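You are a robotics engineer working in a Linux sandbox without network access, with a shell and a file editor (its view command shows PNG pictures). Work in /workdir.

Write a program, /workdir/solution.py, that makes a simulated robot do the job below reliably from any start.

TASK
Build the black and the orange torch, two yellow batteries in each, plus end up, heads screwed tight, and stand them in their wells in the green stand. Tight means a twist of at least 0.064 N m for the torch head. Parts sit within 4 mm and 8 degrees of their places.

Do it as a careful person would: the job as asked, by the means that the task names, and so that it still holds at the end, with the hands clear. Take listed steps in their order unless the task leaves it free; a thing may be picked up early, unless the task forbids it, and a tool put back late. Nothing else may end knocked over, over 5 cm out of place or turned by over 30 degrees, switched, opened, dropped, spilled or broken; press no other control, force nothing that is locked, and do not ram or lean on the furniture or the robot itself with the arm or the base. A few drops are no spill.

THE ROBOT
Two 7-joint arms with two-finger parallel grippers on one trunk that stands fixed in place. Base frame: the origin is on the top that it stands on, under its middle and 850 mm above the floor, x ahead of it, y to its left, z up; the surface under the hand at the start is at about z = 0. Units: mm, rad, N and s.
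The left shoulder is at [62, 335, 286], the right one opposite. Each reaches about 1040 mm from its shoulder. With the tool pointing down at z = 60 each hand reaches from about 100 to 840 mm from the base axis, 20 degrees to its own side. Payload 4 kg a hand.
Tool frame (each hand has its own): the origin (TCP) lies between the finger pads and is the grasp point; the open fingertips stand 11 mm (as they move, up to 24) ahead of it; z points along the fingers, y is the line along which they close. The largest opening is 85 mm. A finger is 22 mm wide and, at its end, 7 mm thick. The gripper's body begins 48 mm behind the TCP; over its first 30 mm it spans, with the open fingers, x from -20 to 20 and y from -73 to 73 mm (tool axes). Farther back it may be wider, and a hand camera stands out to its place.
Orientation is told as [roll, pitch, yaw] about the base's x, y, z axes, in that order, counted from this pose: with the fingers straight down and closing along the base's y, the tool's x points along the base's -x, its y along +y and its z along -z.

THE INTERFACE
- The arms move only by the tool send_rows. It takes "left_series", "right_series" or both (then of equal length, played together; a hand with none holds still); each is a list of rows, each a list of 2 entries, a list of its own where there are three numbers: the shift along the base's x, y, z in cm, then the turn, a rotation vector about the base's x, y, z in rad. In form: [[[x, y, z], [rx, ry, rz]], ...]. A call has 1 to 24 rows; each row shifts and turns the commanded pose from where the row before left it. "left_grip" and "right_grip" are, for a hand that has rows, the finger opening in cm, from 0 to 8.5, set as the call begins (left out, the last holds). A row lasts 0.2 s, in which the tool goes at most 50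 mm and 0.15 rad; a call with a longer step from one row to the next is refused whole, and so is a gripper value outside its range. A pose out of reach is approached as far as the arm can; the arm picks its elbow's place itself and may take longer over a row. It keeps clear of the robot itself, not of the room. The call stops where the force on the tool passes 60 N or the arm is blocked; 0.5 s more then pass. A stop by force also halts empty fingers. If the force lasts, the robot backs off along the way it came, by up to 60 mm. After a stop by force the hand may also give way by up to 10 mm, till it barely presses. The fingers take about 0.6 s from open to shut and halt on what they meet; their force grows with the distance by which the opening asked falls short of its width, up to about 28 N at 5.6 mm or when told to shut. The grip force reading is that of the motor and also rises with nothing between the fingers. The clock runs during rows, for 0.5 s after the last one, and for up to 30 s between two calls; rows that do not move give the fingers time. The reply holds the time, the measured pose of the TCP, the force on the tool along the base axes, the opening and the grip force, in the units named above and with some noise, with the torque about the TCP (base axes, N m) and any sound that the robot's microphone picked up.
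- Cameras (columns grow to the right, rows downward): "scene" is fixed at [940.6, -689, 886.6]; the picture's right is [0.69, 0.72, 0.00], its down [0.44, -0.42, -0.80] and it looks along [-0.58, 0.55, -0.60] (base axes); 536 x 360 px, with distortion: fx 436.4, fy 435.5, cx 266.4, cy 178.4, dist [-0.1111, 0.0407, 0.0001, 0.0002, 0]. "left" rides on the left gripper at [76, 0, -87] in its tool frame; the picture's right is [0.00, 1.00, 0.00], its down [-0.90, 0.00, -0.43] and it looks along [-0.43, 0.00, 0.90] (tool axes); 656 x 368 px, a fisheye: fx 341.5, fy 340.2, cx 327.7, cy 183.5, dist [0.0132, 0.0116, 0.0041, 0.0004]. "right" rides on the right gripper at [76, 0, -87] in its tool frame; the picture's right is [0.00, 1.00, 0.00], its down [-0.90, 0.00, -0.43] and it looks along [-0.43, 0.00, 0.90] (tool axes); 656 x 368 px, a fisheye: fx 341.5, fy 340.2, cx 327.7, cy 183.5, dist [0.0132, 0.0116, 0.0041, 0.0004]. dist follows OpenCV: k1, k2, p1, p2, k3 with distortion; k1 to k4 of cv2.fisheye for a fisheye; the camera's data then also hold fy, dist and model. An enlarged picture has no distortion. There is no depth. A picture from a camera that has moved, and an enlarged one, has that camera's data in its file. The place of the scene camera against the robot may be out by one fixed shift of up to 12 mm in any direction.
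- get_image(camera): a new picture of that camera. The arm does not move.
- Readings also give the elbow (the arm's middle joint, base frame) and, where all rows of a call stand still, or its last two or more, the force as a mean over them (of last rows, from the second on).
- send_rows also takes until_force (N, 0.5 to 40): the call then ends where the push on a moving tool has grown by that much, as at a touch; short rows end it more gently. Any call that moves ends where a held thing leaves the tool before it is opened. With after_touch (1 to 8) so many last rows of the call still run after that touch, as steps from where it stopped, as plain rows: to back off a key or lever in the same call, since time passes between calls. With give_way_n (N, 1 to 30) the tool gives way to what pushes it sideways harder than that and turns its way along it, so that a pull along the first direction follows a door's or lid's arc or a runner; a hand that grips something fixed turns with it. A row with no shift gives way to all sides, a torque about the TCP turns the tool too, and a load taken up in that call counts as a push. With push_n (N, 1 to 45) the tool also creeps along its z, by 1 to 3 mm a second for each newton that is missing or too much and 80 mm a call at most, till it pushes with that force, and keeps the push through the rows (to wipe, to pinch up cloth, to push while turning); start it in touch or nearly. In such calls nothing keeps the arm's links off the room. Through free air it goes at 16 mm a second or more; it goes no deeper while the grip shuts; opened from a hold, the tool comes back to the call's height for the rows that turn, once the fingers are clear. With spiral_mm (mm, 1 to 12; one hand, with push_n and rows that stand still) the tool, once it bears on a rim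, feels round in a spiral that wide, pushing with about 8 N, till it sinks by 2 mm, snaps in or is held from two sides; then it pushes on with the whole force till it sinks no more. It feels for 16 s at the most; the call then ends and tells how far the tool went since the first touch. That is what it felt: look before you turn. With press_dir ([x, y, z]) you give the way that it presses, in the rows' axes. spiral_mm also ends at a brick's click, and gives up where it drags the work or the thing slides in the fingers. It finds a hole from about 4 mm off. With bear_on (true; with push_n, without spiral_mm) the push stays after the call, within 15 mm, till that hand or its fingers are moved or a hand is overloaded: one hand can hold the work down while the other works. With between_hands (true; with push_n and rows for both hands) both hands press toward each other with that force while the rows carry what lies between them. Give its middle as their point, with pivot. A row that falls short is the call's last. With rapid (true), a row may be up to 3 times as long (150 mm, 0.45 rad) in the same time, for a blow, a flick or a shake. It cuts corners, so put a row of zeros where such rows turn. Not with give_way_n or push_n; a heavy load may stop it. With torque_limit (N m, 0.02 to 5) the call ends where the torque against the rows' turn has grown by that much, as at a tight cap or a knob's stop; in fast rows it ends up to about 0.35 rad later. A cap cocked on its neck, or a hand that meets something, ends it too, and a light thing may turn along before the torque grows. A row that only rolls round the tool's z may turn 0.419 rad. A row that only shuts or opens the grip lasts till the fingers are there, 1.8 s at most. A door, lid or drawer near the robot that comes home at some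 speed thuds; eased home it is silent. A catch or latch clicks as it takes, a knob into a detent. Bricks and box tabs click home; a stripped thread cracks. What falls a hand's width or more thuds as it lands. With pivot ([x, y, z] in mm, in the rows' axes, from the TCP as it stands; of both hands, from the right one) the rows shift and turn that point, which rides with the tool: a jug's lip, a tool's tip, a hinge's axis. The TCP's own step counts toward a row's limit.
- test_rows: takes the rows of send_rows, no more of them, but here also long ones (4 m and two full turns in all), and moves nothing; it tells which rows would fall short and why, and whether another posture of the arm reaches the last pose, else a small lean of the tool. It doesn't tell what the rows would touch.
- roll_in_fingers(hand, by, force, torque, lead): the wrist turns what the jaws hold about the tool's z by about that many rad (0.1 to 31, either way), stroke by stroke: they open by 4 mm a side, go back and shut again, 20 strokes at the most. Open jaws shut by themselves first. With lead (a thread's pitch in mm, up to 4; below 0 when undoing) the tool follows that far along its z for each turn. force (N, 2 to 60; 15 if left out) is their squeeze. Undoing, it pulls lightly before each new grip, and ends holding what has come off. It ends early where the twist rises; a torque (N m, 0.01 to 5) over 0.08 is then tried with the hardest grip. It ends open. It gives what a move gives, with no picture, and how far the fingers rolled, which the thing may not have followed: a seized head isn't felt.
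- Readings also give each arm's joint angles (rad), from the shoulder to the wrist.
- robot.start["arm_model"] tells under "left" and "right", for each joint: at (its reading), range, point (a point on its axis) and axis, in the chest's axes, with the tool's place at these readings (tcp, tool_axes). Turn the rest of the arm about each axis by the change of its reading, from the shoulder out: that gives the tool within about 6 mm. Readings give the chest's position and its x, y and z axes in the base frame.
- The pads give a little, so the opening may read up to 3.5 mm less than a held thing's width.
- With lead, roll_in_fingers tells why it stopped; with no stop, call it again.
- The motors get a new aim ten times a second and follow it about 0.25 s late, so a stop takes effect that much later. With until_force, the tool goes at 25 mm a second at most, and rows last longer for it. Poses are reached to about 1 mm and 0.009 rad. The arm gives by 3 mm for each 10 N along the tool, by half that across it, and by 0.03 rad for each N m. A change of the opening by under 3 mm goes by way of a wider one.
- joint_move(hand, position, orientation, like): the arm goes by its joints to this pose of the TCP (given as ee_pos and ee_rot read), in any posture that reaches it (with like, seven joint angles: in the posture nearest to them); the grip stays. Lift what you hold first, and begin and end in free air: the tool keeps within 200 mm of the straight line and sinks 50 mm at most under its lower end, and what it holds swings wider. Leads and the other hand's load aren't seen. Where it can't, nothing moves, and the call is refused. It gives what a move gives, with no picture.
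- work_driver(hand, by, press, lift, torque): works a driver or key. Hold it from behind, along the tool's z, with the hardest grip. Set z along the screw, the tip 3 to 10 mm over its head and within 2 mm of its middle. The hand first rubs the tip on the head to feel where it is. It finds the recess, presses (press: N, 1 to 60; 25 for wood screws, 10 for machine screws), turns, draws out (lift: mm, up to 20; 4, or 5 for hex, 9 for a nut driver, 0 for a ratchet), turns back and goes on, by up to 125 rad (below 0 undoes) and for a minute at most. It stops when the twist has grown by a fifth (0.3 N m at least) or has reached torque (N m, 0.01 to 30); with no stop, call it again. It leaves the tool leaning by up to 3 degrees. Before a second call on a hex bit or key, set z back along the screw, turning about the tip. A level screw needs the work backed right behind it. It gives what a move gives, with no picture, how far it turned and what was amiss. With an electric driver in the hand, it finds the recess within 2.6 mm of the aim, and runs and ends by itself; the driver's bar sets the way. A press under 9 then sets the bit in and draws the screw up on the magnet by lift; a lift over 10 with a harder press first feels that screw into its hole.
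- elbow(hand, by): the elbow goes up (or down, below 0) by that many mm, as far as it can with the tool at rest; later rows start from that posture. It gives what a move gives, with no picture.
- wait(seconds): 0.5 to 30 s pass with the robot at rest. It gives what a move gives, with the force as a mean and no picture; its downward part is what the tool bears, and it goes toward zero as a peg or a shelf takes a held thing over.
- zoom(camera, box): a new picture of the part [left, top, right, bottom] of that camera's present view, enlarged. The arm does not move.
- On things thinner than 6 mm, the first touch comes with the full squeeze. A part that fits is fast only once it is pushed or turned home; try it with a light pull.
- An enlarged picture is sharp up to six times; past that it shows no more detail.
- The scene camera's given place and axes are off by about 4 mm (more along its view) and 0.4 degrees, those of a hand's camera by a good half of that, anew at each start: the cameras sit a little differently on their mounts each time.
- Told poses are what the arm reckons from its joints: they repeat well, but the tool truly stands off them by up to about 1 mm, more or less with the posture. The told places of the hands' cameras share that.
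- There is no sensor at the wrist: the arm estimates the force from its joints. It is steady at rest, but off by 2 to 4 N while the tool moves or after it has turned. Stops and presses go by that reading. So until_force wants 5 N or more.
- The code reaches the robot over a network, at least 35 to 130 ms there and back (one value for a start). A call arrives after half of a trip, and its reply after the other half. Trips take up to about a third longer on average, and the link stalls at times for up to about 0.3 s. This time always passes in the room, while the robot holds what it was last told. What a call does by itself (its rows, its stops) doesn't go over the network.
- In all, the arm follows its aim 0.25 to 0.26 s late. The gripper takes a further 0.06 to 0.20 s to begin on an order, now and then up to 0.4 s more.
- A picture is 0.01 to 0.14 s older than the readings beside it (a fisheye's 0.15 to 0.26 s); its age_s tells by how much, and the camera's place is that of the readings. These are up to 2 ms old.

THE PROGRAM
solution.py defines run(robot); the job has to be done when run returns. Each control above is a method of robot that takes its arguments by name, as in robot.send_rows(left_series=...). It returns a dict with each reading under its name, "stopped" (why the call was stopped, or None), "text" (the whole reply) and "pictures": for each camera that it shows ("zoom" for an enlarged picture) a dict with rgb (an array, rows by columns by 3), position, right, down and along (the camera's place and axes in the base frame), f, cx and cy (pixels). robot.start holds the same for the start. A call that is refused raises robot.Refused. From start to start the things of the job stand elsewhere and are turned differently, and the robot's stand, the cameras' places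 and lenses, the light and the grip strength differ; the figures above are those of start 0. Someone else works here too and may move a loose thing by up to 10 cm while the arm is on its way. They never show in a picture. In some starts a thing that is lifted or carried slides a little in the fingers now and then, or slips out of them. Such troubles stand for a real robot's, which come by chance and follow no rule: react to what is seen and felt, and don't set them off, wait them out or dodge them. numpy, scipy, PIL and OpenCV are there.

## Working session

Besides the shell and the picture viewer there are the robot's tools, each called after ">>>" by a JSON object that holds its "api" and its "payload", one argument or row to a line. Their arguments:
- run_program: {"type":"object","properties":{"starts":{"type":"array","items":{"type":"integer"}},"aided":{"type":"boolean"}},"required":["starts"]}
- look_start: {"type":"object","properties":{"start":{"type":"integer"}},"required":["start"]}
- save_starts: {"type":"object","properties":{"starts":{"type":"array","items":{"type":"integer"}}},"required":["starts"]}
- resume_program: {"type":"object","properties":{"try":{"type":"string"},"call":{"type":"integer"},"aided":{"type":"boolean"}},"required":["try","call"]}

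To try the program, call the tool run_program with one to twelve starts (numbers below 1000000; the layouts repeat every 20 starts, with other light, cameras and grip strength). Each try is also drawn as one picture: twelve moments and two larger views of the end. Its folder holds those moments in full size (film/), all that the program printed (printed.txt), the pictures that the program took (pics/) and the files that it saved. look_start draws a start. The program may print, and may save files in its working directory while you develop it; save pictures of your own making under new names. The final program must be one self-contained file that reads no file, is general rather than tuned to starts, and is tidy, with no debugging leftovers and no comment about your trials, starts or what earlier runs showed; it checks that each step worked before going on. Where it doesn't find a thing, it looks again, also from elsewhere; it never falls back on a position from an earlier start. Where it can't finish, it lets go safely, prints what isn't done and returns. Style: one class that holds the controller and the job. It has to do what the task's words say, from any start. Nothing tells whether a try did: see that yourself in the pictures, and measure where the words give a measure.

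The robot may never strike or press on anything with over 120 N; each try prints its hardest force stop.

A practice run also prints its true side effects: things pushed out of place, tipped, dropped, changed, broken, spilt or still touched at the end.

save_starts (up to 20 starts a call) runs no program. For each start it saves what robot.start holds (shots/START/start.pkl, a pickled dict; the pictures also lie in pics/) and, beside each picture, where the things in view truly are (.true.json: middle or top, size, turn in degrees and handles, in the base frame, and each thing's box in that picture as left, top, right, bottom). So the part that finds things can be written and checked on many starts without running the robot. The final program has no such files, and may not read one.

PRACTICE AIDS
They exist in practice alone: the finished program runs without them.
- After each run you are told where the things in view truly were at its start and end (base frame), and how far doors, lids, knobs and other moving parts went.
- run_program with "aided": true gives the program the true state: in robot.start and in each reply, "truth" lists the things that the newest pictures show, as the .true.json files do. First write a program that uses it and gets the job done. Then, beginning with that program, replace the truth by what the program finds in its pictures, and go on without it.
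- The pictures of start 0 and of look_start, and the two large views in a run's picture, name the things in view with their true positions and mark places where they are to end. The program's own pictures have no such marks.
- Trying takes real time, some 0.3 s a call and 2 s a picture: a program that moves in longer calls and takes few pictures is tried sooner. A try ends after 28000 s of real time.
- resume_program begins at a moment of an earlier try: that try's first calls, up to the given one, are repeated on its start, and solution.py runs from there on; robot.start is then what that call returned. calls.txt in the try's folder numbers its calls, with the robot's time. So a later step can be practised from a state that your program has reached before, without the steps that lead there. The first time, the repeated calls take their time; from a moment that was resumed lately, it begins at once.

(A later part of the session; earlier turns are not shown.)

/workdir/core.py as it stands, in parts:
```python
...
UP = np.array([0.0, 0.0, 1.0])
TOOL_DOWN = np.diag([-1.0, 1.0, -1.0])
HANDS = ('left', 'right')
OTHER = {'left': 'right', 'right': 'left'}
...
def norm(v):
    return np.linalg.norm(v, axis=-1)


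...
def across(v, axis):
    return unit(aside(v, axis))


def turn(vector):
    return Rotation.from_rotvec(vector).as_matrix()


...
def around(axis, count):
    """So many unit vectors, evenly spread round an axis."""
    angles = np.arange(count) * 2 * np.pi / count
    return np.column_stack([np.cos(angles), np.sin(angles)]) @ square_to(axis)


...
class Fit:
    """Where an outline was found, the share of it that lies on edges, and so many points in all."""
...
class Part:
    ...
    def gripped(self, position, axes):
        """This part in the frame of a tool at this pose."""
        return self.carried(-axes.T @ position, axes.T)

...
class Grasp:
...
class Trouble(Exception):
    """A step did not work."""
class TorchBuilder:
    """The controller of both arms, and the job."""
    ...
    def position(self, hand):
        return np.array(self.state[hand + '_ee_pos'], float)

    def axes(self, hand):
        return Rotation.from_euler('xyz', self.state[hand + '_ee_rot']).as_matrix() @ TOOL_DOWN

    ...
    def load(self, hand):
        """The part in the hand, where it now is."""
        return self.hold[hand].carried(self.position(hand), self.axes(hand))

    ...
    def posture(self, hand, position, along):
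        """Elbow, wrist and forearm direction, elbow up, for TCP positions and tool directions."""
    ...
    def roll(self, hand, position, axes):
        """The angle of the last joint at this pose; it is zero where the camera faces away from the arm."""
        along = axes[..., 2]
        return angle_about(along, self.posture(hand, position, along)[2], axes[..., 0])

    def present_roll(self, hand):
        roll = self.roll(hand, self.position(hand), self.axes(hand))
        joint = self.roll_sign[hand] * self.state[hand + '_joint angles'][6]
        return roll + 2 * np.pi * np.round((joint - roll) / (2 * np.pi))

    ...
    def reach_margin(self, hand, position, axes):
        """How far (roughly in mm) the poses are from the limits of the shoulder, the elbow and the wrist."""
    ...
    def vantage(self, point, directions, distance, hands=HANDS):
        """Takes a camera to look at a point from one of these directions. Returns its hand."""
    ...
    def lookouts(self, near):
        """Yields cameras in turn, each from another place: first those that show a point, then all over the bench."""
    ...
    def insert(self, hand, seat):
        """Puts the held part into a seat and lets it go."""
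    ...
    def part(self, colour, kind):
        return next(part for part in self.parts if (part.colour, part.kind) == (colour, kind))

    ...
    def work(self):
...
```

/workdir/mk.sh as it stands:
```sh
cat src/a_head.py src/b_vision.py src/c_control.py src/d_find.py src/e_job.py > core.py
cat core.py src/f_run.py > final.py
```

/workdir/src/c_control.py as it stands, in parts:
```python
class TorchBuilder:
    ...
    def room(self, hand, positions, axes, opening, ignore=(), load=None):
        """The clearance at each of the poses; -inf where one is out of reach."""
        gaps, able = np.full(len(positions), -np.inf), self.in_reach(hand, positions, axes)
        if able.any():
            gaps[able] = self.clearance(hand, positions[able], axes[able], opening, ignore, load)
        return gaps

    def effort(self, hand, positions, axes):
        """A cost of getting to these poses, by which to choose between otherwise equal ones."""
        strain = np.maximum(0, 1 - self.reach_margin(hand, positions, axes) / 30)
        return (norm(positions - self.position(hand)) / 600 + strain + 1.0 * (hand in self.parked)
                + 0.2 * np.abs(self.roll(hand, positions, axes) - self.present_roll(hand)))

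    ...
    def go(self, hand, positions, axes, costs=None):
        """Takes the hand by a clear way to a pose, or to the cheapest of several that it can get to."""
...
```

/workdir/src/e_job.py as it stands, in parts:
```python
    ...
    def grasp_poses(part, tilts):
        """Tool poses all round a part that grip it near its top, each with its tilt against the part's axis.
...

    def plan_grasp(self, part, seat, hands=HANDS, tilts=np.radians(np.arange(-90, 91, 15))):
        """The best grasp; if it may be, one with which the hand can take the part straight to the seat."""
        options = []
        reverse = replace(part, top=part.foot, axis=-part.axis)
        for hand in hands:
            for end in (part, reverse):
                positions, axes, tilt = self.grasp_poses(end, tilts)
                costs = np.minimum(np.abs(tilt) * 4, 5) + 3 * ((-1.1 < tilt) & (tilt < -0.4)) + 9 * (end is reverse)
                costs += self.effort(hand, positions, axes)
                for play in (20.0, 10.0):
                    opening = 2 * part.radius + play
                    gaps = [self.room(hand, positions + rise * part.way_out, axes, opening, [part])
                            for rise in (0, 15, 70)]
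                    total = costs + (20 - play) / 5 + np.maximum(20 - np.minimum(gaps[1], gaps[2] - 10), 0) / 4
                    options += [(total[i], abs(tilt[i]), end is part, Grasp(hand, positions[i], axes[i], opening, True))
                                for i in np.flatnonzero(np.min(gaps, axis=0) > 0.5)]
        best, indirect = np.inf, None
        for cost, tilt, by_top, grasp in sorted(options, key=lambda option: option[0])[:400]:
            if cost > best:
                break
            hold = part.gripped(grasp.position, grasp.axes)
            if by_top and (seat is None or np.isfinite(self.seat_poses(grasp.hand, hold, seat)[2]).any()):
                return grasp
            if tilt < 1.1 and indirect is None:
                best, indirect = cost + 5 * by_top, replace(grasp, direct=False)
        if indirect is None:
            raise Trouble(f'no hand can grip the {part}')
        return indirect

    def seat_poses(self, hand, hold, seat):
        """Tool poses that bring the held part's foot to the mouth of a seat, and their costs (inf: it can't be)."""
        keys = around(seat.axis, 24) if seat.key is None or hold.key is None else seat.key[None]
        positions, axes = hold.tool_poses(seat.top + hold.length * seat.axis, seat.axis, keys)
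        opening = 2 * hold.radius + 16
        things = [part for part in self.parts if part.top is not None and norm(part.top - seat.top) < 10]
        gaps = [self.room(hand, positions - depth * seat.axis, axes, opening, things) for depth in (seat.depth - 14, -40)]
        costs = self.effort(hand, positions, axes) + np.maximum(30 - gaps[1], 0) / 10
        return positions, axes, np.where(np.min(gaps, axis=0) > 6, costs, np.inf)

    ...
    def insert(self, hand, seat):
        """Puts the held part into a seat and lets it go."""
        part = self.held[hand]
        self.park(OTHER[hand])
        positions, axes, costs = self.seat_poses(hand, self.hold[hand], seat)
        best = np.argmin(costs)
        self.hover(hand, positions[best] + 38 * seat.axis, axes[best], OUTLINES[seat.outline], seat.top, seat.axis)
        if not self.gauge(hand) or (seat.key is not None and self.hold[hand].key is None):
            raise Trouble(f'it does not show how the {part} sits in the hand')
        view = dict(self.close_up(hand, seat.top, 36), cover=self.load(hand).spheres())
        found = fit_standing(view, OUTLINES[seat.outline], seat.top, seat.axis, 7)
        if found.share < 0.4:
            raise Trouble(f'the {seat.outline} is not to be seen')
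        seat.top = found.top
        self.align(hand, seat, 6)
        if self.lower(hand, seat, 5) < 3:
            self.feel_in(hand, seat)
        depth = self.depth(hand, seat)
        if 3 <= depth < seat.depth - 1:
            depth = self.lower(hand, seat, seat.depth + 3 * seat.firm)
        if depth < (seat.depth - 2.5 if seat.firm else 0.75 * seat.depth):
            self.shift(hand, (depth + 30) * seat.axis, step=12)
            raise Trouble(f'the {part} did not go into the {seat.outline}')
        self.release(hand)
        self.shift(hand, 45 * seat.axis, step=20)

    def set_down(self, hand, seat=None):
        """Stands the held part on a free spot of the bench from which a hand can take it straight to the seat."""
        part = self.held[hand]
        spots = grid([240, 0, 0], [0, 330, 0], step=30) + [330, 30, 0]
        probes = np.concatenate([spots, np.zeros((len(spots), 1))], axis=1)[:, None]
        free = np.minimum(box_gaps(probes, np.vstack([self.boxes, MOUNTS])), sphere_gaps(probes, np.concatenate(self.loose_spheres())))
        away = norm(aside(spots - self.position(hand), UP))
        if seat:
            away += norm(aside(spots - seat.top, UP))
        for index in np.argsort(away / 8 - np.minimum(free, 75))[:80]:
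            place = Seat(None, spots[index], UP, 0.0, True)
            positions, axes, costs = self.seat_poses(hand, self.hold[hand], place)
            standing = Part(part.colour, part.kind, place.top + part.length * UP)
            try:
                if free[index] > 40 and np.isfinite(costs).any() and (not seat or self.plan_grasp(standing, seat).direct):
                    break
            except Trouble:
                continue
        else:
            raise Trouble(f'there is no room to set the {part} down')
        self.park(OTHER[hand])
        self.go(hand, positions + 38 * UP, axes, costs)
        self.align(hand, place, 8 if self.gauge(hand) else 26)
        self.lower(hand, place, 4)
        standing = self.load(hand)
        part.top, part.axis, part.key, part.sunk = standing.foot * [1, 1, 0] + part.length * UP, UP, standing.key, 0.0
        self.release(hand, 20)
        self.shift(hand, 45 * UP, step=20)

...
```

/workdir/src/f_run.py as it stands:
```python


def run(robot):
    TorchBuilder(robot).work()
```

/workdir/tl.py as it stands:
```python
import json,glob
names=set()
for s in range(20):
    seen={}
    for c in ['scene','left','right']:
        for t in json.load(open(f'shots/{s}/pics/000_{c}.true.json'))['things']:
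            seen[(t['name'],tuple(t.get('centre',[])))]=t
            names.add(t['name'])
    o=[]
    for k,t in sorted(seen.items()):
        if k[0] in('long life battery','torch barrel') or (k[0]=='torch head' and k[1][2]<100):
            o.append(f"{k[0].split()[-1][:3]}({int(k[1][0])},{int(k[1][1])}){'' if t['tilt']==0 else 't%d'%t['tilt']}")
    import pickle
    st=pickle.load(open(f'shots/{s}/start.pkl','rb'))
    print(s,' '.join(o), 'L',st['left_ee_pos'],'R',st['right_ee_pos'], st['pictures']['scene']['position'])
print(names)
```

```bash
cd /workdir && cat > dev/mock.py <<'EOF'
"""kinematic stand-in: checks that the planners find ways on all layouts"""
import sys,pickle,json,time; sys.path.insert(0,'.')
from core import *
import core
def truth(s):
    seen={}
    for c in ['scene','left','right']:
        for t in json.load(open(f'shots/{s}/pics/000_{c}.true.json'))['things']:
            seen[(t['name'],tuple(t.get('centre',[])))]=t
    return list(seen.values())
OFF=[(0,0),(50,-100),(50,-150),(0,0),(50,-50),(0,0),(0,0),(50,-100),(0,0),(0,100),(50,50),(0,0),(50,-50),(50,-50),(0,-50),(50,0),(50,-100),(50,-100),(50,-50),(0,0)]
class Rob:
    Refused=ValueError
    def __init__(s,n): s.start=pickle.load(open(f'shots/{n}/start.pkl','rb')); s.t=0; s.n=0
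    def send_rows(s,**a):
        b=s.b; out={'stopped':None}; s.n+=1
        for h in HANDS:
            if h+'_series' not in a: continue
            p,R=b.position(h),b.axes(h); q=b.present_roll(h)
            for sh,ro in a[h+'_series']:
                assert norm(np.array(sh))<=5 and norm(np.array(ro))<=.15,(sh,ro)
                p=p+np.array(sh)*10; R=turn(ro)@R; s.t+=.2
                r=b.roll(h,p,R); q=r+2*np.pi*np.round((q-r)/2/np.pi)
                m=b.reach_margin(h,p,R)
                if m<-8 or abs(q)>2.95: print('   !! reach',h,p.round(),round(m),round(q,2))
            s.t+=.6
            out[h+'_ee_pos']=p; out[h+'_ee_rot']=Rotation.from_matrix(R@TOOL_DOWN.T).as_euler('xyz')
            out[h+'_joint angles']=[0]*6+[q*b.roll_sign[h]]; out[h+'_elbow']=b.posture(h,p,R[:,2])[0]
            if h+'_grip' in a: out[h+'_grip_width']=a[h+'_grip']*10; s.t+=.8
        return out
    def roll_in_fingers(s,**a):
        s.k=getattr(s,'k',0)+1; s.t+=20
        return {'fingers rolled':5.6 if s.k%2 else .03,'stopped':'twist'}
    def wait(s,**a): return {'stopped':None}
class M(TorchBuilder):
    log=True
    def __init__(s,n,rng=None):
        r=Rob(n); super().__init__(r); r.b=s; s.n=n; s.rng=rng; s.carries=0; s.notes=[]
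    def spot_wells(s,c):
        o=np.array([*OFF[s.n],0]); return np.array([395.5,-268,40])+o,np.array([395.5,-184,40])+o
    def search(s,wanted):
        T=truth(s.n); it=s.lookouts(None); [next(it) for _ in range(4)]
        bs=[t['centre'] for t in T if t['name']=='long life battery']
        while len(bs)<4: bs.append([150,60*len(bs)-120,25]); s.notes.append('fake battery')
        for p in wanted:
            if p.kind=='battery': c=bs.pop()
            elif p.kind=='barrel': c=([t['centre'] for t in T if t['name']=='torch barrel' and t['tilt']<3]+[[200,-50,0]])[0]
            else: c=([t['centre'] for t in T if t['name']=='torch head' and t['centre'][2]<20]+[[150,-150,0]])[0]
            p.top=np.array([c[0],c[1],p.length],float)
    def close_up(s,*a): return None
    def examine(s,h,p):
        if p.kind=='barrel' and p.key is None: p.key=around(UP,12)[s.n%12]
    def gauge(s,h): return True
    def count_batteries(s,barrel):
        s.vantage(barrel.top,barrel.axis[None],170); barrel.cnt=getattr(barrel,'cnt',0)+1; return barrel.cnt
    def calibrate(s,hand,name,top,axis):
        try: super().calibrate(hand,name,top,axis)
        except (TypeError,AttributeError): pass
        return Fit(top,axis,1,100,None),[None]
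    def take(s,h,part,pose):
        s.state[h+'_grip_width']=2*part.radius; g=s.grip; s.grip=lambda *a:None
        r=super().take(h,part,pose); del s.grip; s.carries+=1
        a=s.hold[h].axis; s.notes.append(f"{str(part)[0]}{part.kind[:3]}:{h[0]}{np.degrees(np.arctan2(-a[0],-a[2])):.0f}"); return r
    def lower(s,h,seat,depth): return super().lower(h,seat,min(depth,seat.depth))
    def set_down(s,h,seat=None): super().set_down(h,seat); s.notes.append('(down)')
class V(dict): pass
core.fit_standing=lambda v,o,top,axis,span: Fit(top,axis,1,100,None)
core.fit=lambda v,o,top,axis,*a,**k: Fit(top,axis,1,100,np.zeros(6))
core.match=lambda v,o,g,b:(1,g[0][0],g[0][1])
core.find_tab=lambda v,top,axis: across(np.array([-1,-.15,0]),axis)
M.close_up=lambda s,c,*a: {}
def cal(s,hand,name,top,axis):
    try: TorchBuilder.calibrate(s,hand,name,top,axis)
    except KeyError: pass
    return Fit(top,axis,1,100,None),[None]
M.calibrate=cal
if __name__=='__main__':
    for n in map(int,sys.argv[1:]):
        t=time.time(); b=M(n); b.work(); print(n,OFF[n],'sim %.0f'%b.robot.t,'calls',b.robot.n,'cpu %.0f'%(time.time()-t),b.carries,' '.join(b.notes),flush=True)
EOF
export OMP_NUM_THREADS=1 OPENBLAS_NUM_THREADS=1; (python3 dev/mock.py 0 1 2 3 4 5 6 7 8 9 > /tmp/m1.txt 2>&1 & python3 dev/mock.py 10 11 12 13 14 15 16 17 18 19 > /tmp/m2.txt 2>&1; wait); cat /tmp/m1.txt /tmp/m2.txt | uniq -c | cut -c1-260
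```

```text
      1    !! reach right [352. 247. 359.] -13 2.4
      1    !! reach right [353. 245. 371.] -19 2.42
      1    !! reach right [354. 244. 383.] -24 2.42
      1    !! reach right [348. 230. 383.] -12 2.42
      1 Both torches are built and stand in their wells.
      1 0 (0, 0) sim 401 calls 167 cpu 3 10 ybat:l-0 ybat:l15 bhea:l-165 bhea:r-0 btor:r-0 obar:r-15 ybat:r15 ybat:l-0 ohea:l-0 otor:l-15
      1    !! reach left [402. 146. 362.] -12 -0.68
      1    !! reach left [403. 145. 374.] -19 -0.69
      1    !! reach left [404. 143. 385.] -27 -0.71
      1    !! reach left [402. 135. 385.] -23 -0.66
      1    !! reach left [399. 118. 385.] -16 -0.56
      1    !! reach left [396. 101. 385.] -9 -0.47
      1 Both torches are built and stand in their wells.
      1 1 (50, -100) sim 399 calls 165 cpu 3 10 ybat:l-15 ybat:l-0 bhea:l-165 bhea:r-0 btor:r0 obar:r-0 ybat:r15 ybat:l-0 ohea:l-0 otor:l30
      1 /workdir/core.py:745: UserWarning: Gimbal lock detected. Setting third angle to zero since it is not possible to uniquely determine all angles.
      1   stopped = self.call('send_rows', **{hand + '_series': rows[first:first + 24]}, **options)['stopped']
      1 Both torches are built and stand in their wells.
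      1 2 (50, -150) sim 391 calls 164 cpu 2 10 ybat:l-0 ybat:l-0 bhea:l-165 bhea:r-0 btor:r-0 obar:r-0 ybat:r15 ybat:r15 ohea:r15 otor:r-0
      1    !! reach left [409. 320. 328.] 125 3.12
      1    !! reach left [379. 320. 328.] 126 3.12
      1    !! reach left [349. 320. 328.] 126 3.11
      1    !! reach left [320. 320. 328.] 125 3.11
      1    !! reach left [290. 320. 328.] 120 3.11
      1    !! reach left [290. 328. 327.] 120 3.07
      1    !! reach left [289. 344. 325.] 119 3.01
      1    !! reach right [352. 247. 359.] -13 2.4
      1    !! reach right [353. 245. 371.] -19 2.42
      1    !! reach right [354. 244. 383.] -24 2.42
      1    !! reach right [348. 230. 383.] -13 2.42
      1 Both torches are built and stand in their wells.
      1 3 (0, 0) sim 399 calls 166 cpu 3 10 ybat:l15 ybat:l-0 bhea:l-165 bhea:r-0 btor:r-0 obar:r-15 ybat:l-0 ybat:l15 ohea:l-0 otor:l15
      1    !! reach right [404. 194. 383.] -13 2.29
      1    !! reach right [404. 194. 383.] -13 -0.85
      1 Both torches are built and stand in their wells.
      1 4 (50, -50) sim 384 calls 164 cpu 2 10 ybat:l-0 ybat:l-0 bhea:l-165 bhea:r0 btor:r-0 obar:r-15 ybat:r15 ybat:r-15 ohea:r15 otor:r-0
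      1    !! reach left [407. 324. 319.] 131 3.12
      1    !! reach left [378. 324. 319.] 132 3.12
      1    !! reach left [348. 324. 319.] 132 3.12
      1    !! reach left [319. 324. 319.] 131 3.12
      1    !! reach left [290. 324. 319.] 119 3.12
      1    !! reach left [290. 332. 319.] 119 3.08
      1    !! reach left [289. 347. 318.] 119 3.02
      1    !! reach right [352. 247. 359.] -13 2.4
      1    !! reach right [353. 245. 371.] -19 2.42
      1    !! reach right [354. 244. 383.] -24 2.42
      1    !! reach right [348. 230. 383.] -13 2.42
      1 Both torches are built and stand in their wells.
      1 5 (0, 0) sim 397 calls 165 cpu 3 10 ybat:l15 ybat:l-0 bhea:l-165 bhea:r0 btor:r-0 obar:l-0 ybat:l-0 ybat:l-0 ohea:l-0 otor:l15
      1    !! reach right [352. 247. 359.] -13 2.4
      1    !! reach right [353. 245. 371.] -19 2.42
      1    !! reach right [354. 244. 383.] -25 2.42
      1    !! reach right [348. 230. 383.] -13 2.42
      1 Both torches are built and stand in their wells.
      1 6 (0, 0) sim 401 calls 165 cpu 3 10 ybat:l-0 ybat:l-0 bhea:l-165 bhea:r0 btor:r-0 obar:r-15 ybat:r-0 ybat:l-0 ohea:l-0 otor:l-15
      1 Both torches are built and stand in their wells.
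      1 7 (50, -100) sim 384 calls 163 cpu 2 10 ybat:l-0 ybat:l-0 bhea:l-165 bhea:r0 btor:r-0 obar:r45 ybat:r15 ybat:r15 ohea:r15 otor:r0
      1    !! reach right [352. 247. 359.] -13 1.61
      1    !! reach right [353. 245. 371.] -19 1.63
      1    !! reach right [354. 244. 383.] -25 1.63
      1    !! reach right [349. 229. 383.] -13 1.64
      1 Both torches are built and stand in their wells.
      1 8 (0, 0) sim 391 calls 166 cpu 3 10 ybat:r-15 ybat:r-0 bhea:r-165 bhea:l0 btor:l-0 obar:l-0 ybat:r30 ybat:r-0 ohea:r15 otor:r-0
      1    !! reach left [372. 368. 338.] 119 3.26
      1    !! reach left [345. 368. 338.] 119 3.28
      1    !! reach left [317. 368. 338.] 118 3.29
      1    !! reach left [290. 368. 338.] 115 3.31
      1    !! reach left [290. 374. 337.] 116 3.27
      1    !! reach left [289. 387. 335.] 118 3.19
      1    !! reach left [288. 400. 332.] 119 3.11
      1    !! reach left [288. 413. 330.] 121 3.03
      1 Both torches are built and stand in their wells.
      1 9 (0, 100) sim 415 calls 176 cpu 3 11 ybat:l15 ybat:l-0 bhea:l-165 bhea:r0 (down) bhea:r-15 btor:l-0 obar:l15 ybat:l15 ybat:l-0 ohea:l-0 otor:l-0
      1 Both torches are built and stand in their wells.
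      1 10 (50, 50) sim 404 calls 167 cpu 3 10 ybat:l15 ybat:r15 bhea:r-165 bhea:l-0 btor:l-0 obar:l-0 ybat:l15 ybat:l-0 ohea:l-0 otor:l15
      1    !! reach right [352. 247. 359.] -13 2.4
      1    !! reach right [353. 245. 371.] -19 2.42
      1    !! reach right [354. 244. 383.] -24 2.42
      1    !! reach right [348. 230. 383.] -12 2.42
      1    !! reach right [352. 247. 359.] -13 1.61
      1    !! reach right [353. 245. 371.] -19 1.63
      1    !! reach right [354. 244. 383.] -24 1.63
      1    !! reach right [349. 229. 383.] -12 1.64
      1 Both torches are built and stand in their wells.
      1 11 (0, 0) sim 387 calls 165 cpu 3 10 ybat:l15 ybat:l15 bhea:l-165 bhea:r0 btor:r-0 obar:r15 ybat:r-0 ybat:r15 ohea:r15 otor:r-0
      1    !! reach right [ 433. -287.  319.] 129 -3.03
      1    !! reach right [ 405. -287.  319.] 131 -3.02
      1    !! reach right [ 376. -287.  319.] 132 -3.01
      1    !! reach right [ 347. -287.  319.] 132 -2.99
      1    !! reach right [ 319. -287.  319.] 131 -2.98
      1    !! reach right [ 290. -287.  319.] 124 -2.96
      1    !! reach right [404. 194. 383.] -13 2.29
      1 Both torches are built and stand in their wells.
      1 12 (50, -50) sim 405 calls 168 cpu 3 10 ybat:l-0 ybat:l-0 bhea:l-165 bhea:r-0 btor:r-0 obar:r15 ybat:r-15 ybat:l-0 ohea:l-0 otor:l30
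      1    !! reach right [404. 194. 383.] -13 2.29
      1    !! reach right [404. 194. 383.] -13 1.5
      1 Both torches are built and stand in their wells.
      1 13 (50, -50) sim 399 calls 166 cpu 2 10 ybat:r-0 ybat:l-0 bhea:l-165 bhea:r0 btor:r-0 obar:r-15 ybat:r15 ybat:r15 ohea:r15 otor:r-0
      2 no clear way for the left arm
      1 Both torches are built and stand in their wells.
      1 14 (0, -50) sim 411 calls 176 cpu 3 11 ybat:l15 ybat:l-0 bhea:l-165 bhea:r-0 btor:r0 obar:r-0 ybat:l-0 ybat:l-0 ohea:l-0 otor:l15 (down) otor:l15
     20 no hand can grip the yellow battery
      1 Stopped: the yellow battery could not be put into the orange rim. Not done: load the orange barrel; screw on the orange head; stand the orange torch in its well.
      1 15 (50, 0) sim 285 calls 128 cpu 3 8 ybat:l-0 ybat:l-0 bhea:l-165 bhea:r0 (down) bhea:r15 btor:l-0 obar:l-0 ybat:l-0
      1 /workdir/core.py:745: UserWarning: Gimbal lock detected. Setting third angle to zero since it is not possible to uniquely determine all angles.
      1   stopped = self.call('send_rows', **{hand + '_series': rows[first:first + 24]}, **options)['stopped']
      1 Both torches are built and stand in their wells.
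      1 16 (50, -100) sim 400 calls 166 cpu 3 10 ybat:l-0 ybat:l-0 bhea:l-165 bhea:r-0 btor:r0 obar:r-0 ybat:r-0 ybat:l-0 ohea:l-0 otor:l30
      1    !! reach right [ 338. -284.  336.] 121 -2.97
      1    !! reach right [ 314. -284.  336.] 119 -2.96
      1 Both torches are built and stand in their wells.
      1 17 (50, -100) sim 386 calls 164 cpu 2 10 ybat:l15 ybat:l15 bhea:l-165 bhea:r0 btor:r-0 obar:r-0 ybat:r-15 ybat:r-15 ohea:r15 otor:r-0
      1    !! reach right [404. 194. 383.] -13 2.29
      1    !! reach left [402. 196. 362.] -12 0.5
      1    !! reach left [403. 195. 374.] -19 0.51
      1    !! reach left [404. 193. 385.] -27 0.52
      1    !! reach left [396. 183. 385.] -24 0.56
      1    !! reach left [381. 161. 385.] -18 0.62
      1    !! reach left [366. 139. 385.] -12 0.69
      1 Both torches are built and stand in their wells.
      1 18 (50, -50) sim 396 calls 165 cpu 3 10 ybat:l-0 ybat:l-0 bhea:l-165 bhea:r0 btor:r-0 obar:r-15 ybat:r15 ybat:l-0 ohea:l-0 otor:l30
      1    !! reach right [352. 247. 359.] -13 2.4
      1    !! reach right [353. 245. 371.] -19 2.42
      1    !! reach right [354. 244. 383.] -24 2.42
      1    !! reach right [348. 230. 383.] -13 2.42
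      1    !! reach right [352. 247. 359.] -13 1.61
      1    !! reach right [353. 245. 371.] -19 1.63
      1    !! reach right [354. 244. 383.] -24 1.63
      1    !! reach right [349. 229. 383.] -12 1.64
      1 Both torches are built and stand in their wells.
      1 19 (0, 0) sim 391 calls 164 cpu 2 10 ybat:l-0 ybat:l-0 bhea:l-165 bhea:r0 btor:r-0 obar:r15 ybat:r15 ybat:r15 ohea:r15 otor:r-0
```

```bash
cd /workdir && python3 - <<'EOF'
p='/workdir/src/e_job.py'; s=open(p).read()
a=s.index("    def plan_grasp("); b=s.index("    def seat_poses(")
s=s[:a]+'''    def plan_grasp(self, part, seat, hands=HANDS, tilts=np.radians(np.arange(-90, 91, 15))):
        """The best grasp; if it may be, one with which the hand can take the part straight to the seat."""
        options = []
        for hand in hands:
            for by_top, end in ((True, part), (False, replace(part, top=part.foot, axis=-part.axis))):
                positions, axes, tilt = self.grasp_poses(end, tilts)
                costs = np.minimum(np.abs(tilt) * 4, 5) + 3 * ((-1.1 < tilt) & (tilt < -0.4))
                costs += self.effort(hand, positions, axes)
                for play in (20.0, 10.0):
                    opening = 2 * part.radius + play
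                    gaps = [self.room(hand, positions + rise * part.way_out, axes, opening, [part])
                            for rise in (0, 15, max(70, part.sunk + 35))]
                    total = costs + (20 - play) / 5 + np.maximum(20 - np.minimum(gaps[1], gaps[2] - 10), 0) / 4
                    options += [(total[i], abs(tilt[i]), by_top, Grasp(hand, positions[i], axes[i], opening, by_top))
                                for i in np.flatnonzero(np.min(gaps, axis=0) > 0.5)]
        axial = replace(part, top=np.zeros(3), axis=-UP, key=None)
        onward = {hand: self.seat_poses(OTHER[hand], axial, seat)[2].min() if seat else np.inf for hand in hands}
        least, best = np.inf, None
        for cost, tilt, by_top, grasp in sorted(options, key=lambda option: option[0]):
            if cost > least:
                break
            if not by_top:
                cost += 9 + min(onward[grasp.hand], 8) if tilt < 1.1 else np.inf
            elif seat:
                further = self.seat_poses(grasp.hand, part.gripped(grasp.position, grasp.axes), seat)[2].min()
                grasp.direct = bool(np.isfinite(further))
                cost += further if grasp.direct or tilt > 1.1 else 8
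            if cost < least:
                least, best = cost, grasp
        if best is None:
            raise Trouble(f'no hand can grip the {part}')
        return best

'''+s[b:]
s=s.replace("""        costs = self.effort(hand, positions, axes) + np.maximum(30 - gaps[1], 0) / 10
        return""","""        costs = self.strain(hand, positions + 40 * seat.axis, axes) + np.maximum(30 - gaps[1], 0) / 10
        return""")
s=s.replace("""        best = np.argmin(costs)
        self.hover""","""        best = np.argmin(costs + self.effort(hand, positions, axes))
        self.hover""")
s=s.replace("self.go(hand, positions + 38 * UP, axes, costs)","self.go(hand, positions + 38 * UP, axes, costs + self.effort(hand, positions, axes))")
open(p,'w').write(s)
p='/workdir/src/c_control.py'; s=open(p).read()
a=s.index("    def effort("); b=s.index("    # Moves")
s=s[:a]+'''    def strain(self, hand, positions, axes):
        """A cost for poses near the limits of the arm's reach."""
        return (3 * np.maximum(0, 1 - self.reach_margin(hand, positions, axes) / 40)
                + 2 * np.maximum(0, np.abs(self.roll(hand, positions, axes)) - 2.2))

    def effort(self, hand, positions, axes):
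        """A cost of getting to these poses, by which to choose between otherwise equal ones."""
        return (self.strain(hand, positions, axes) + norm(positions - self.position(hand)) / 600 + 1.0 * (hand in self.parked)
                + 0.2 * np.abs(self.roll(hand, positions, axes) - self.present_roll(hand)))

'''+s[b:]
open(p,'w').write(s)
p='/workdir/dev/mock.py'; s=open(p).read()
s=s.replace("if m<-8 or abs(q)>2.95:","if s.n>4 and (m<-8 or abs(q)>2.95):").replace("import core\n","import core,warnings; warnings.simplefilter('ignore')\n")
open(p,'w').write(s)
EOF
sh mk.sh; cat > mockall.sh <<'EOF'
export OMP_NUM_THREADS=1 OPENBLAS_NUM_THREADS=1; (python3 dev/mock.py 0 1 2 3 4 5 6 7 8 9 > /tmp/m1.txt 2>&1 & python3 dev/mock.py 10 11 12 13 14 15 16 17 18 19 > /tmp/m2.txt 2>&1; wait); cat /tmp/m1.txt /tmp/m2.txt | grep -v "^Both" | uniq -c | cut -c1-220
EOF
sh mockall.sh; python3 tl.py | sed -n '15,16p'
```

```text
      1 0 (0, 0) sim 407 calls 166 cpu 3 10 ybat:l-0 ybat:l15 bhea:l-165 bhea:r-0 btor:r15 obar:r15 ybat:r15 ybat:l-0 ohea:l-0 otor:l-15
      1 1 (50, -100) sim 403 calls 166 cpu 3 10 ybat:l15 ybat:l-0 bhea:l-165 bhea:r0 btor:r-0 obar:r-0 ybat:r15 ybat:l-0 ohea:l-0 otor:r-0
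      1 2 (50, -150) sim 408 calls 168 cpu 3 10 ybat:l-0 ybat:l-0 bhea:l-165 bhea:r-0 btor:r-0 obar:r-0 ybat:r15 ybat:l-15 ohea:l-0 otor:r0
      1 3 (0, 0) sim 396 calls 166 cpu 3 10 ybat:l15 ybat:l15 bhea:l-165 bhea:r-0 btor:r15 obar:r-15 ybat:l-0 ybat:l15 ohea:l-0 otor:l-15
      1 4 (50, -50) sim 391 calls 164 cpu 2 10 ybat:l15 ybat:l-0 bhea:l-165 bhea:r0 btor:r15 obar:r15 ybat:r15 ybat:r15 ohea:r15 otor:r-15
      1 5 (0, 0) sim 399 calls 165 cpu 2 10 ybat:l15 ybat:l-0 bhea:l-165 bhea:r0 btor:r15 obar:l-0 ybat:l-0 ybat:l-0 ohea:l15 otor:l-15
      1 6 (0, 0) sim 403 calls 165 cpu 3 10 ybat:l-0 ybat:l-0 bhea:l-165 bhea:r-0 btor:r15 obar:r-15 ybat:r15 ybat:l-0 ohea:l-0 otor:l-15
      1 7 (50, -100) sim 385 calls 163 cpu 2 10 ybat:l15 ybat:l-0 bhea:l-165 bhea:r0 btor:r0 obar:r45 ybat:r15 ybat:r15 ohea:r15 otor:r0
      1 8 (0, 0) sim 404 calls 167 cpu 3 10 ybat:r-15 ybat:r-15 bhea:r-165 bhea:l-0 btor:l-0 obar:l-0 ybat:r30 ybat:r15 ohea:l-0 otor:l-15
      1 9 (0, 100) sim 401 calls 165 cpu 3 10 ybat:l15 ybat:l15 bhea:r-165 bhea:l0 btor:l-0 obar:l-0 ybat:l30 ybat:l-0 ohea:l-0 otor:l-0
      1 10 (50, 50) sim 404 calls 166 cpu 3 10 ybat:l15 ybat:r15 bhea:r-165 bhea:l-0 btor:l-0 obar:l-0 ybat:l15 ybat:l-0 ohea:l-0 otor:l15
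      1 11 (0, 0) sim 402 calls 165 cpu 3 10 ybat:l15 ybat:l15 bhea:l-165 bhea:r0 btor:r15 obar:r15 ybat:l-0 ybat:l-0 ohea:l-0 otor:l-15
      1 12 (50, -50) sim 409 calls 168 cpu 3 10 ybat:l-0 ybat:l-0 bhea:l-165 bhea:r-0 btor:r15 obar:r15 ybat:r15 ybat:l-0 ohea:l-0 otor:l30
      1 13 (50, -50) sim 405 calls 166 cpu 3 10 ybat:l15 ybat:l-0 bhea:l-165 bhea:r0 btor:r15 obar:r-15 ybat:l-0 ybat:l-0 ohea:l-0 otor:l30
      1 14 (0, -50) sim 396 calls 165 cpu 2 10 ybat:l15 ybat:l-0 bhea:l-165 bhea:r-0 btor:r-0 obar:r-15 ybat:l-0 ybat:l-0 ohea:l-0 otor:l-15
     20 no hand can grip the yellow battery
      1 Stopped: the yellow battery could not be put into the orange rim. Not done: load the orange barrel; screw on the orange head; stand the orange torch in its well.
      1 15 (50, 0) sim 268 calls 118 cpu 3 7 ybat:l-0 ybat:l-0 bhea:r-165 bhea:l0 btor:l-0 obar:l-0 ybat:l-0
      1 16 (50, -100) sim 401 calls 167 cpu 3 10 ybat:l-0 ybat:l-0 bhea:l-165 bhea:r-0 btor:r-0 obar:r-0 ybat:r15 ybat:l-0 ohea:l-0 otor:r-0
      1 17 (50, -100) sim 397 calls 166 cpu 3 10 ybat:l15 ybat:l15 bhea:l-165 bhea:r0 btor:r-0 obar:r-0 ybat:r15 ybat:r15 ohea:l-0 otor:r-0
      1 18 (50, -50) sim 399 calls 166 cpu 3 10 ybat:l-0 ybat:l-0 bhea:l-165 bhea:r0 btor:r15 obar:r-15 ybat:r15 ybat:l-0 ohea:l-0 otor:l30
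      1 19 (0, 0) sim 395 calls 164 cpu 2 10 ybat:l-0 ybat:l-0 bhea:l-165 bhea:r0 btor:r15 obar:r30 ybat:r15 ybat:r30 ohea:r15 otor:r15
14 bat(108,-66) bat(136,-183) bat(217,116) bat(326,-135) bar(252,-156) bar(338,220)t8 hea(242,-53) hea(323,127)t180 L [412.9, 201.9, 352.1] R [362.3, -102.4, 385.2] [ 447.5 -717.8  728.2]
15 bat(92,7) bat(168,-1) bat(243,-14) bat(330,-108) bar(264,-159) bar(388,270)t8 hea(256,-81) hea(373,177)t180 L [380.8, 257.8, 382.5] R [369.7, -72.1, 404.7] [ 762.3 -787.9  992.8]
```

```bash
cd /workdir && ls && cat mk.sh && wc -l src/*.py && cat src/a_head.py
```

```text
core.py
dev
final.py
mk.sh
mk2.sh
mockall.sh
mont.py
pics
runs
shots
solution.py
src
start0
tl.py
v
cat src/a_head.py src/b_vision.py src/c_control.py src/d_find.py src/e_job.py > core.py
cat core.py src/f_run.py > final.py
  214 src/a_head.py
  355 src/b_vision.py
  355 src/c_control.py
  251 src/d_find.py
  367 src/e_job.py
    4 src/f_run.py
 1546 total
"""Builds the black and the orange torch and stands them in their wells.

Each torch is built in the bench's slotted tube, which keeps the barrel from turning while the head is screwed on.
All parts are round, and are measured by laying their outlines on the edges in the hand cameras' pictures.
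Lengths are in mm, angles in rad, and places in the base frame unless told otherwise.
"""
from dataclasses import dataclass, field, replace

import cv2
import numpy as np
from scipy.optimize import least_squares
from scipy.spatial.transform import Rotation, Slerp

UP = np.array([0.0, 0.0, 1.0])
TOOL_DOWN = np.diag([-1.0, 1.0, -1.0])
HANDS = ('left', 'right')
OTHER = {'left': 'right', 'right': 'left'}
SIDE = {'left': 1.0, 'right': -1.0}
STILL = [[0.0, 0.0, 0.0], [0.0, 0.0, 0.0]]
ROLL_LIMIT = 2.6
TWIST = 0.2                                     # N m, with which the heads are tightened

# Radius and length of the parts, and how far the fingers reach down them.
SIZES = {'battery': (13.0, 50.0), 'barrel': (16.5, 122.0), 'head': (21.3, 30.0), 'torch': (21.3, 142.0)}
FINGER_REACH = 23.0

# Colour planes in which edges are sought.
LIGHT, YELLOW, ORANGE, GREEN = range(4)

# Outlines, from the middle of the top face. A row is (kind, radius, level, plane, sign). 'side' is the pair of
# flanks between two levels, 'end' the silhouette of an end, 'band' a line round the wall, 'ring' a circle on an end
# face and 'near' its half toward the camera. The sign tells whether the plane rises or falls outward (for a band:
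# toward the foot); 0 is either.
OUTLINES = {
    'yellow battery': [('side', 13.0, (-46.0, -9.0), YELLOW, -1), ('band', 13.0, -7.5, YELLOW, 1),
                       ('band', 13.0, -49.5, YELLOW, -1), ('band', 13.0, -0.8, LIGHT, -1)],
    'orange barrel': [('ring', 14.05, 0.0, LIGHT, 1), ('end', 15.8, 0.0, ORANGE, -1),
                      ('side', 16.5, (-118.0, -4.0), ORANGE, -1), ('end', 16.5, -122.0, ORANGE, -1)],
    'black barrel': [('ring', 14.05, 0.0, LIGHT, 1), ('end', 15.8, 0.0, LIGHT, 1),
                     ('side', 16.5, (-118.0, -4.0), LIGHT, 1), ('end', 16.5, -122.0, LIGHT, 1)],
    'orange head': [('near', 19.0, 0.0, ORANGE, 1), ('end', 21.2, 0.0, ORANGE, -1),
                    ('side', 21.3, (-22.0, -2.0), ORANGE, -1), ('end', 20.3, -30.0, ORANGE, -1),
                    ('ring', 16.8, -30.0, LIGHT, 0)],
    'black head': [('near', 19.0, 0.0, LIGHT, -1), ('end', 21.2, 0.0, LIGHT, 1),
                   ('side', 21.3, (-22.0, -2.0), LIGHT, 1), ('end', 20.3, -30.0, LIGHT, 0),
                   ('ring', 16.8, -30.0, LIGHT, 0)],
    'orange torch': [('near', 19.0, 0.0, ORANGE, 1), ('end', 21.2, 0.0, ORANGE, -1),
                     ('side', 21.3, (-22.0, -2.0), ORANGE, -1), ('side', 16.5, (-138.0, -45.0), ORANGE, -1),
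                     ('end', 16.5, -142.0, ORANGE, -1)],
    'black torch': [('near', 19.0, 0.0, LIGHT, -1), ('end', 21.2, 0.0, LIGHT, 1),
                    ('side', 21.3, (-22.0, -2.0), LIGHT, 1), ('side', 16.5, (-138.0, -45.0), LIGHT, 1),
                    ('end', 16.5, -142.0, LIGHT, 1)],
    'black rim': [('ring', 14.05, 0.0, LIGHT, 1), ('end', 15.8, 0.0, LIGHT, 0)],
    'orange rim': [('ring', 14.05, 0.0, LIGHT, 1), ('end', 15.8, 0.0, ORANGE, -1)],
    'black lens': [('near', 19.0, 0.0, LIGHT, -1), ('end', 21.2, 0.0, LIGHT, 0)],
    'orange lens': [('near', 19.0, 0.0, ORANGE, 1), ('end', 21.2, 0.0, ORANGE, -1)],
    'black well': [('ring', 19.7, 0.0, GREEN, -1), ('ring', 27.4, 0.0, GREEN, 1)],
    'orange well': [('ring', 19.7, 0.0, ORANGE, 1), ('ring', 27.4, 0.0, ORANGE, -1)],
    'tube': [('ring', 17.7, 0.0, LIGHT, 1), ('end', 21.0, 0.0, LIGHT, -1)],
}

# The bench's fixed furniture, from the middle of the green stand, with y from the orange well to the black one.
WELL_SPACING, WELL_TOP, WELL_DEPTH = 84.0, 40.0, 32.0
TUBE_MOUTH, TUBE_AXIS, TUBE_DEPTH = (-54.2, 490.8, 208.4), (0.07, -0.12, 0.99), 108.0
NEST = (-72.5, 403.0, 36.0)
# Boxes (x, y, half x, half y, turn, top) to keep clear of.
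FURNITURE = np.array([
    (0, 0, 33, 84, 0, 40),            # green stand
    (-72, 451, 56, 111, 0, 36),       # fixture plate
    (-115, 471, 16, 38, 0.75, 75),    # its sensor
    (-64, 508, 32, 34, 0, 150),       # tube, with its leads
    (-56, 494, 22, 24, 0, 208),
    (-17, 226, 50, 82, -0.73, 36),    # second fixture
    (-88, 251, 15, 24, 0.75, 58),
    (-40, 268, 14, 14, 0, 80),
    (44, 178, 14, 14, 0, 80),
    (168, 221, 50, 76, 0, 55),        # bulb fixture
    (87, 128, 23, 23, 0, 452),        # lamp post
    (87, 128, 31, 30, 0, 250),
    (135, 175, 26, 32, 0, 310),
    (108, -114, 38, 135, 0, 42),      # rack and its torches
    (105, -147, 23, 88, 0, 151),
    (-150, -44, 85, 62, 0, 15),       # tray and its batteries
    (-150, -47, 67, 44, 0, 55),
    (-35, -194, 22, 86, 0, 40),       # spare bulbs
    (-180, -194, 52, 66, 0, 55),      # battery tester
    (-150, -440, 65, 55, 0, 70),      # meters and supply
    (110, -380, 75, 80, 0, 80),
    (20, 1010, 100, 120, 0, 150),
    (-160, 560, 35, 290, 0, 1),       # cables
    (55, 385, 25, 20, 0, 1),
], float)

# The robot's own mast and arm mounts, as such boxes in the base frame.
MAST = np.array([(0, 0, 38, 38, 0, 85), (0, 0, 88, 24, 0, 115), (-5, 0, 25, 20, 0, 250), (-45, 0, 30, 20, 0, 480),
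                 (-95, 0, 40, 20, 0, 900)], float)
MOUNTS = np.array([(60, 330, 44, 44, 0, 330), (60, -330, 44, 44, 0, 330)], float)


# Geometry

def norm(v):
    return np.linalg.norm(v, axis=-1)


def unit(v):
    v = np.asarray(v, float)
    return v / (norm(v)[..., None] + 1e-12)


def dot(a, b):
    return np.sum(a * b, axis=-1)


def aside(v, axis):
    """The part of v that is square to axis."""
    return v - axis * dot(v, axis)[..., None]


def across(v, axis):
    return unit(aside(v, axis))


def turn(vector):
    return Rotation.from_rotvec(vector).as_matrix()


def frame(z, x):
    """The axes (as columns) with this z, and x as near to the given one as may be."""
    z = unit(z)
    x = across(np.asarray(x, float), z)
    return np.stack(np.broadcast_arrays(x, np.cross(z, x), z), axis=-1)


def square_to(axis):
    """Two unit vectors that are square to axis and to each other; the second is level."""
    return frame(axis, UP if abs(axis[2]) < 0.95 else [1.0, 0.0, 0.0]).T[:2]


def around(axis, count):
    """So many unit vectors, evenly spread round an axis."""
    angles = np.arange(count) * 2 * np.pi / count
    return np.column_stack([np.cos(angles), np.sin(angles)]) @ square_to(axis)


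def angle(a, b):
    return np.arccos(np.clip(dot(unit(a), unit(b)), -1, 1))


def angle_about(axis, a, b):
    """The angle by which a must turn about axis to point toward b."""
    a, b = aside(a, axis), aside(b, axis)
    return np.arctan2(dot(np.cross(a, b), axis), dot(a, b))


def swing(a, b):
    """The least rotation that takes direction a to direction b."""
    return turn(unit(np.cross(a, b)) * angle(a, b))


def grid(*spans, step):
    """All shifts on a grid that reaches as far as each of these vectors, both ways."""
    shifts = np.zeros((1, 3))
    for span in spans:
        count = int(norm(span) / step)
        shifts = (shifts[:, None] + np.outer(np.arange(-count, count + 1) * step, unit(span))).reshape(-1, 3)
    return shifts


def fingertip(opening):
    """How far ahead of the TCP the fingertips stand at this opening."""
    return np.interp(opening, [0, 26, 45, 65, 85], [24.5, 24.0, 22.0, 18.0, 11.0])


def hand_spheres(opening):
    """Spheres (x, y, z, radius), in the tool frame, that cover the hand."""
    half, tip = opening / 2, fingertip(opening)
    finger = [(x, half + 4, tip - 4, 4.5) for x in (-7, 7)]
    finger += [(x, half + 6.5, tip - z, 7) for x in (-5, 5) for z in (13, 24, 35)]
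    finger += [(x, half + 17, tip - 52, 12) for x in (-6, 6)]
    finger += [(0, half / 2 + 33, -52, 18), (0, half / 5 + 47, -72, 18), (0, 18, -75, 27)]
    body = [(0, 0, -112, 40), (-38, 0, -90, 21), (-38, 0, -112, 21), (81, 0, -96, 24), (55, 0, -112, 16),
            (60, 24, -155, 30), (60, -24, -155, 30)] + [(0, 0, z, 46) for z in (-155, -195, -235, -275)]
    return np.array(finger + [(x, -y, z, r) for x, y, z, r in finger] + body + [(0, 0, -310, 58)], float)


def placed(spheres, position, axes):
    """Spheres of the tool frame, at tool poses (..., 3) and (..., 3, 3)."""
    centres = position[..., None, :] + spheres[:, :3] @ np.swapaxes(axes, -1, -2)
    return np.concatenate([centres, np.broadcast_to(spheres[:, 3:], centres.shape[:-1] + (1,))], axis=-1)


def beyond_boxes(points, boxes):
    """How far each point lies beyond each box along its three axes: (3, ..., boxes)."""
    dx, dy = points[..., 0, None] - boxes[:, 0], points[..., 1, None] - boxes[:, 1]
    cos, sin = np.cos(boxes[:, 4]), np.sin(boxes[:, 4])
    return np.stack([np.abs(cos * dx + sin * dy) - boxes[:, 2], np.abs(cos * dy - sin * dx) - boxes[:, 3],
                     points[..., 2, None] - boxes[:, 5]])


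def box_gaps(spheres, boxes):
    """For each set of spheres (..., n, 4) the least gap to boxes that stand on the bench."""
    out = beyond_boxes(spheres, boxes)
    gaps = np.sqrt(np.sum(np.maximum(out, 0) ** 2, axis=0)) + np.minimum(out.max(axis=0), 0)
    return (gaps.min(axis=-1) - spheres[..., 3]).min(axis=-1)


def sphere_gaps(spheres, others):
    """For each set of spheres (..., n, 4) the least gap to the other spheres (m, 4)."""
    a, b = spheres[..., :3], others[:, :3]
    gaps = np.sqrt(np.maximum(dot(a, a)[..., None] - 2 * a @ b.T + dot(b, b), 0)) - others[:, 3]
    return (gaps.min(axis=-1) - spheres[..., 3]).min(axis=-1)
```

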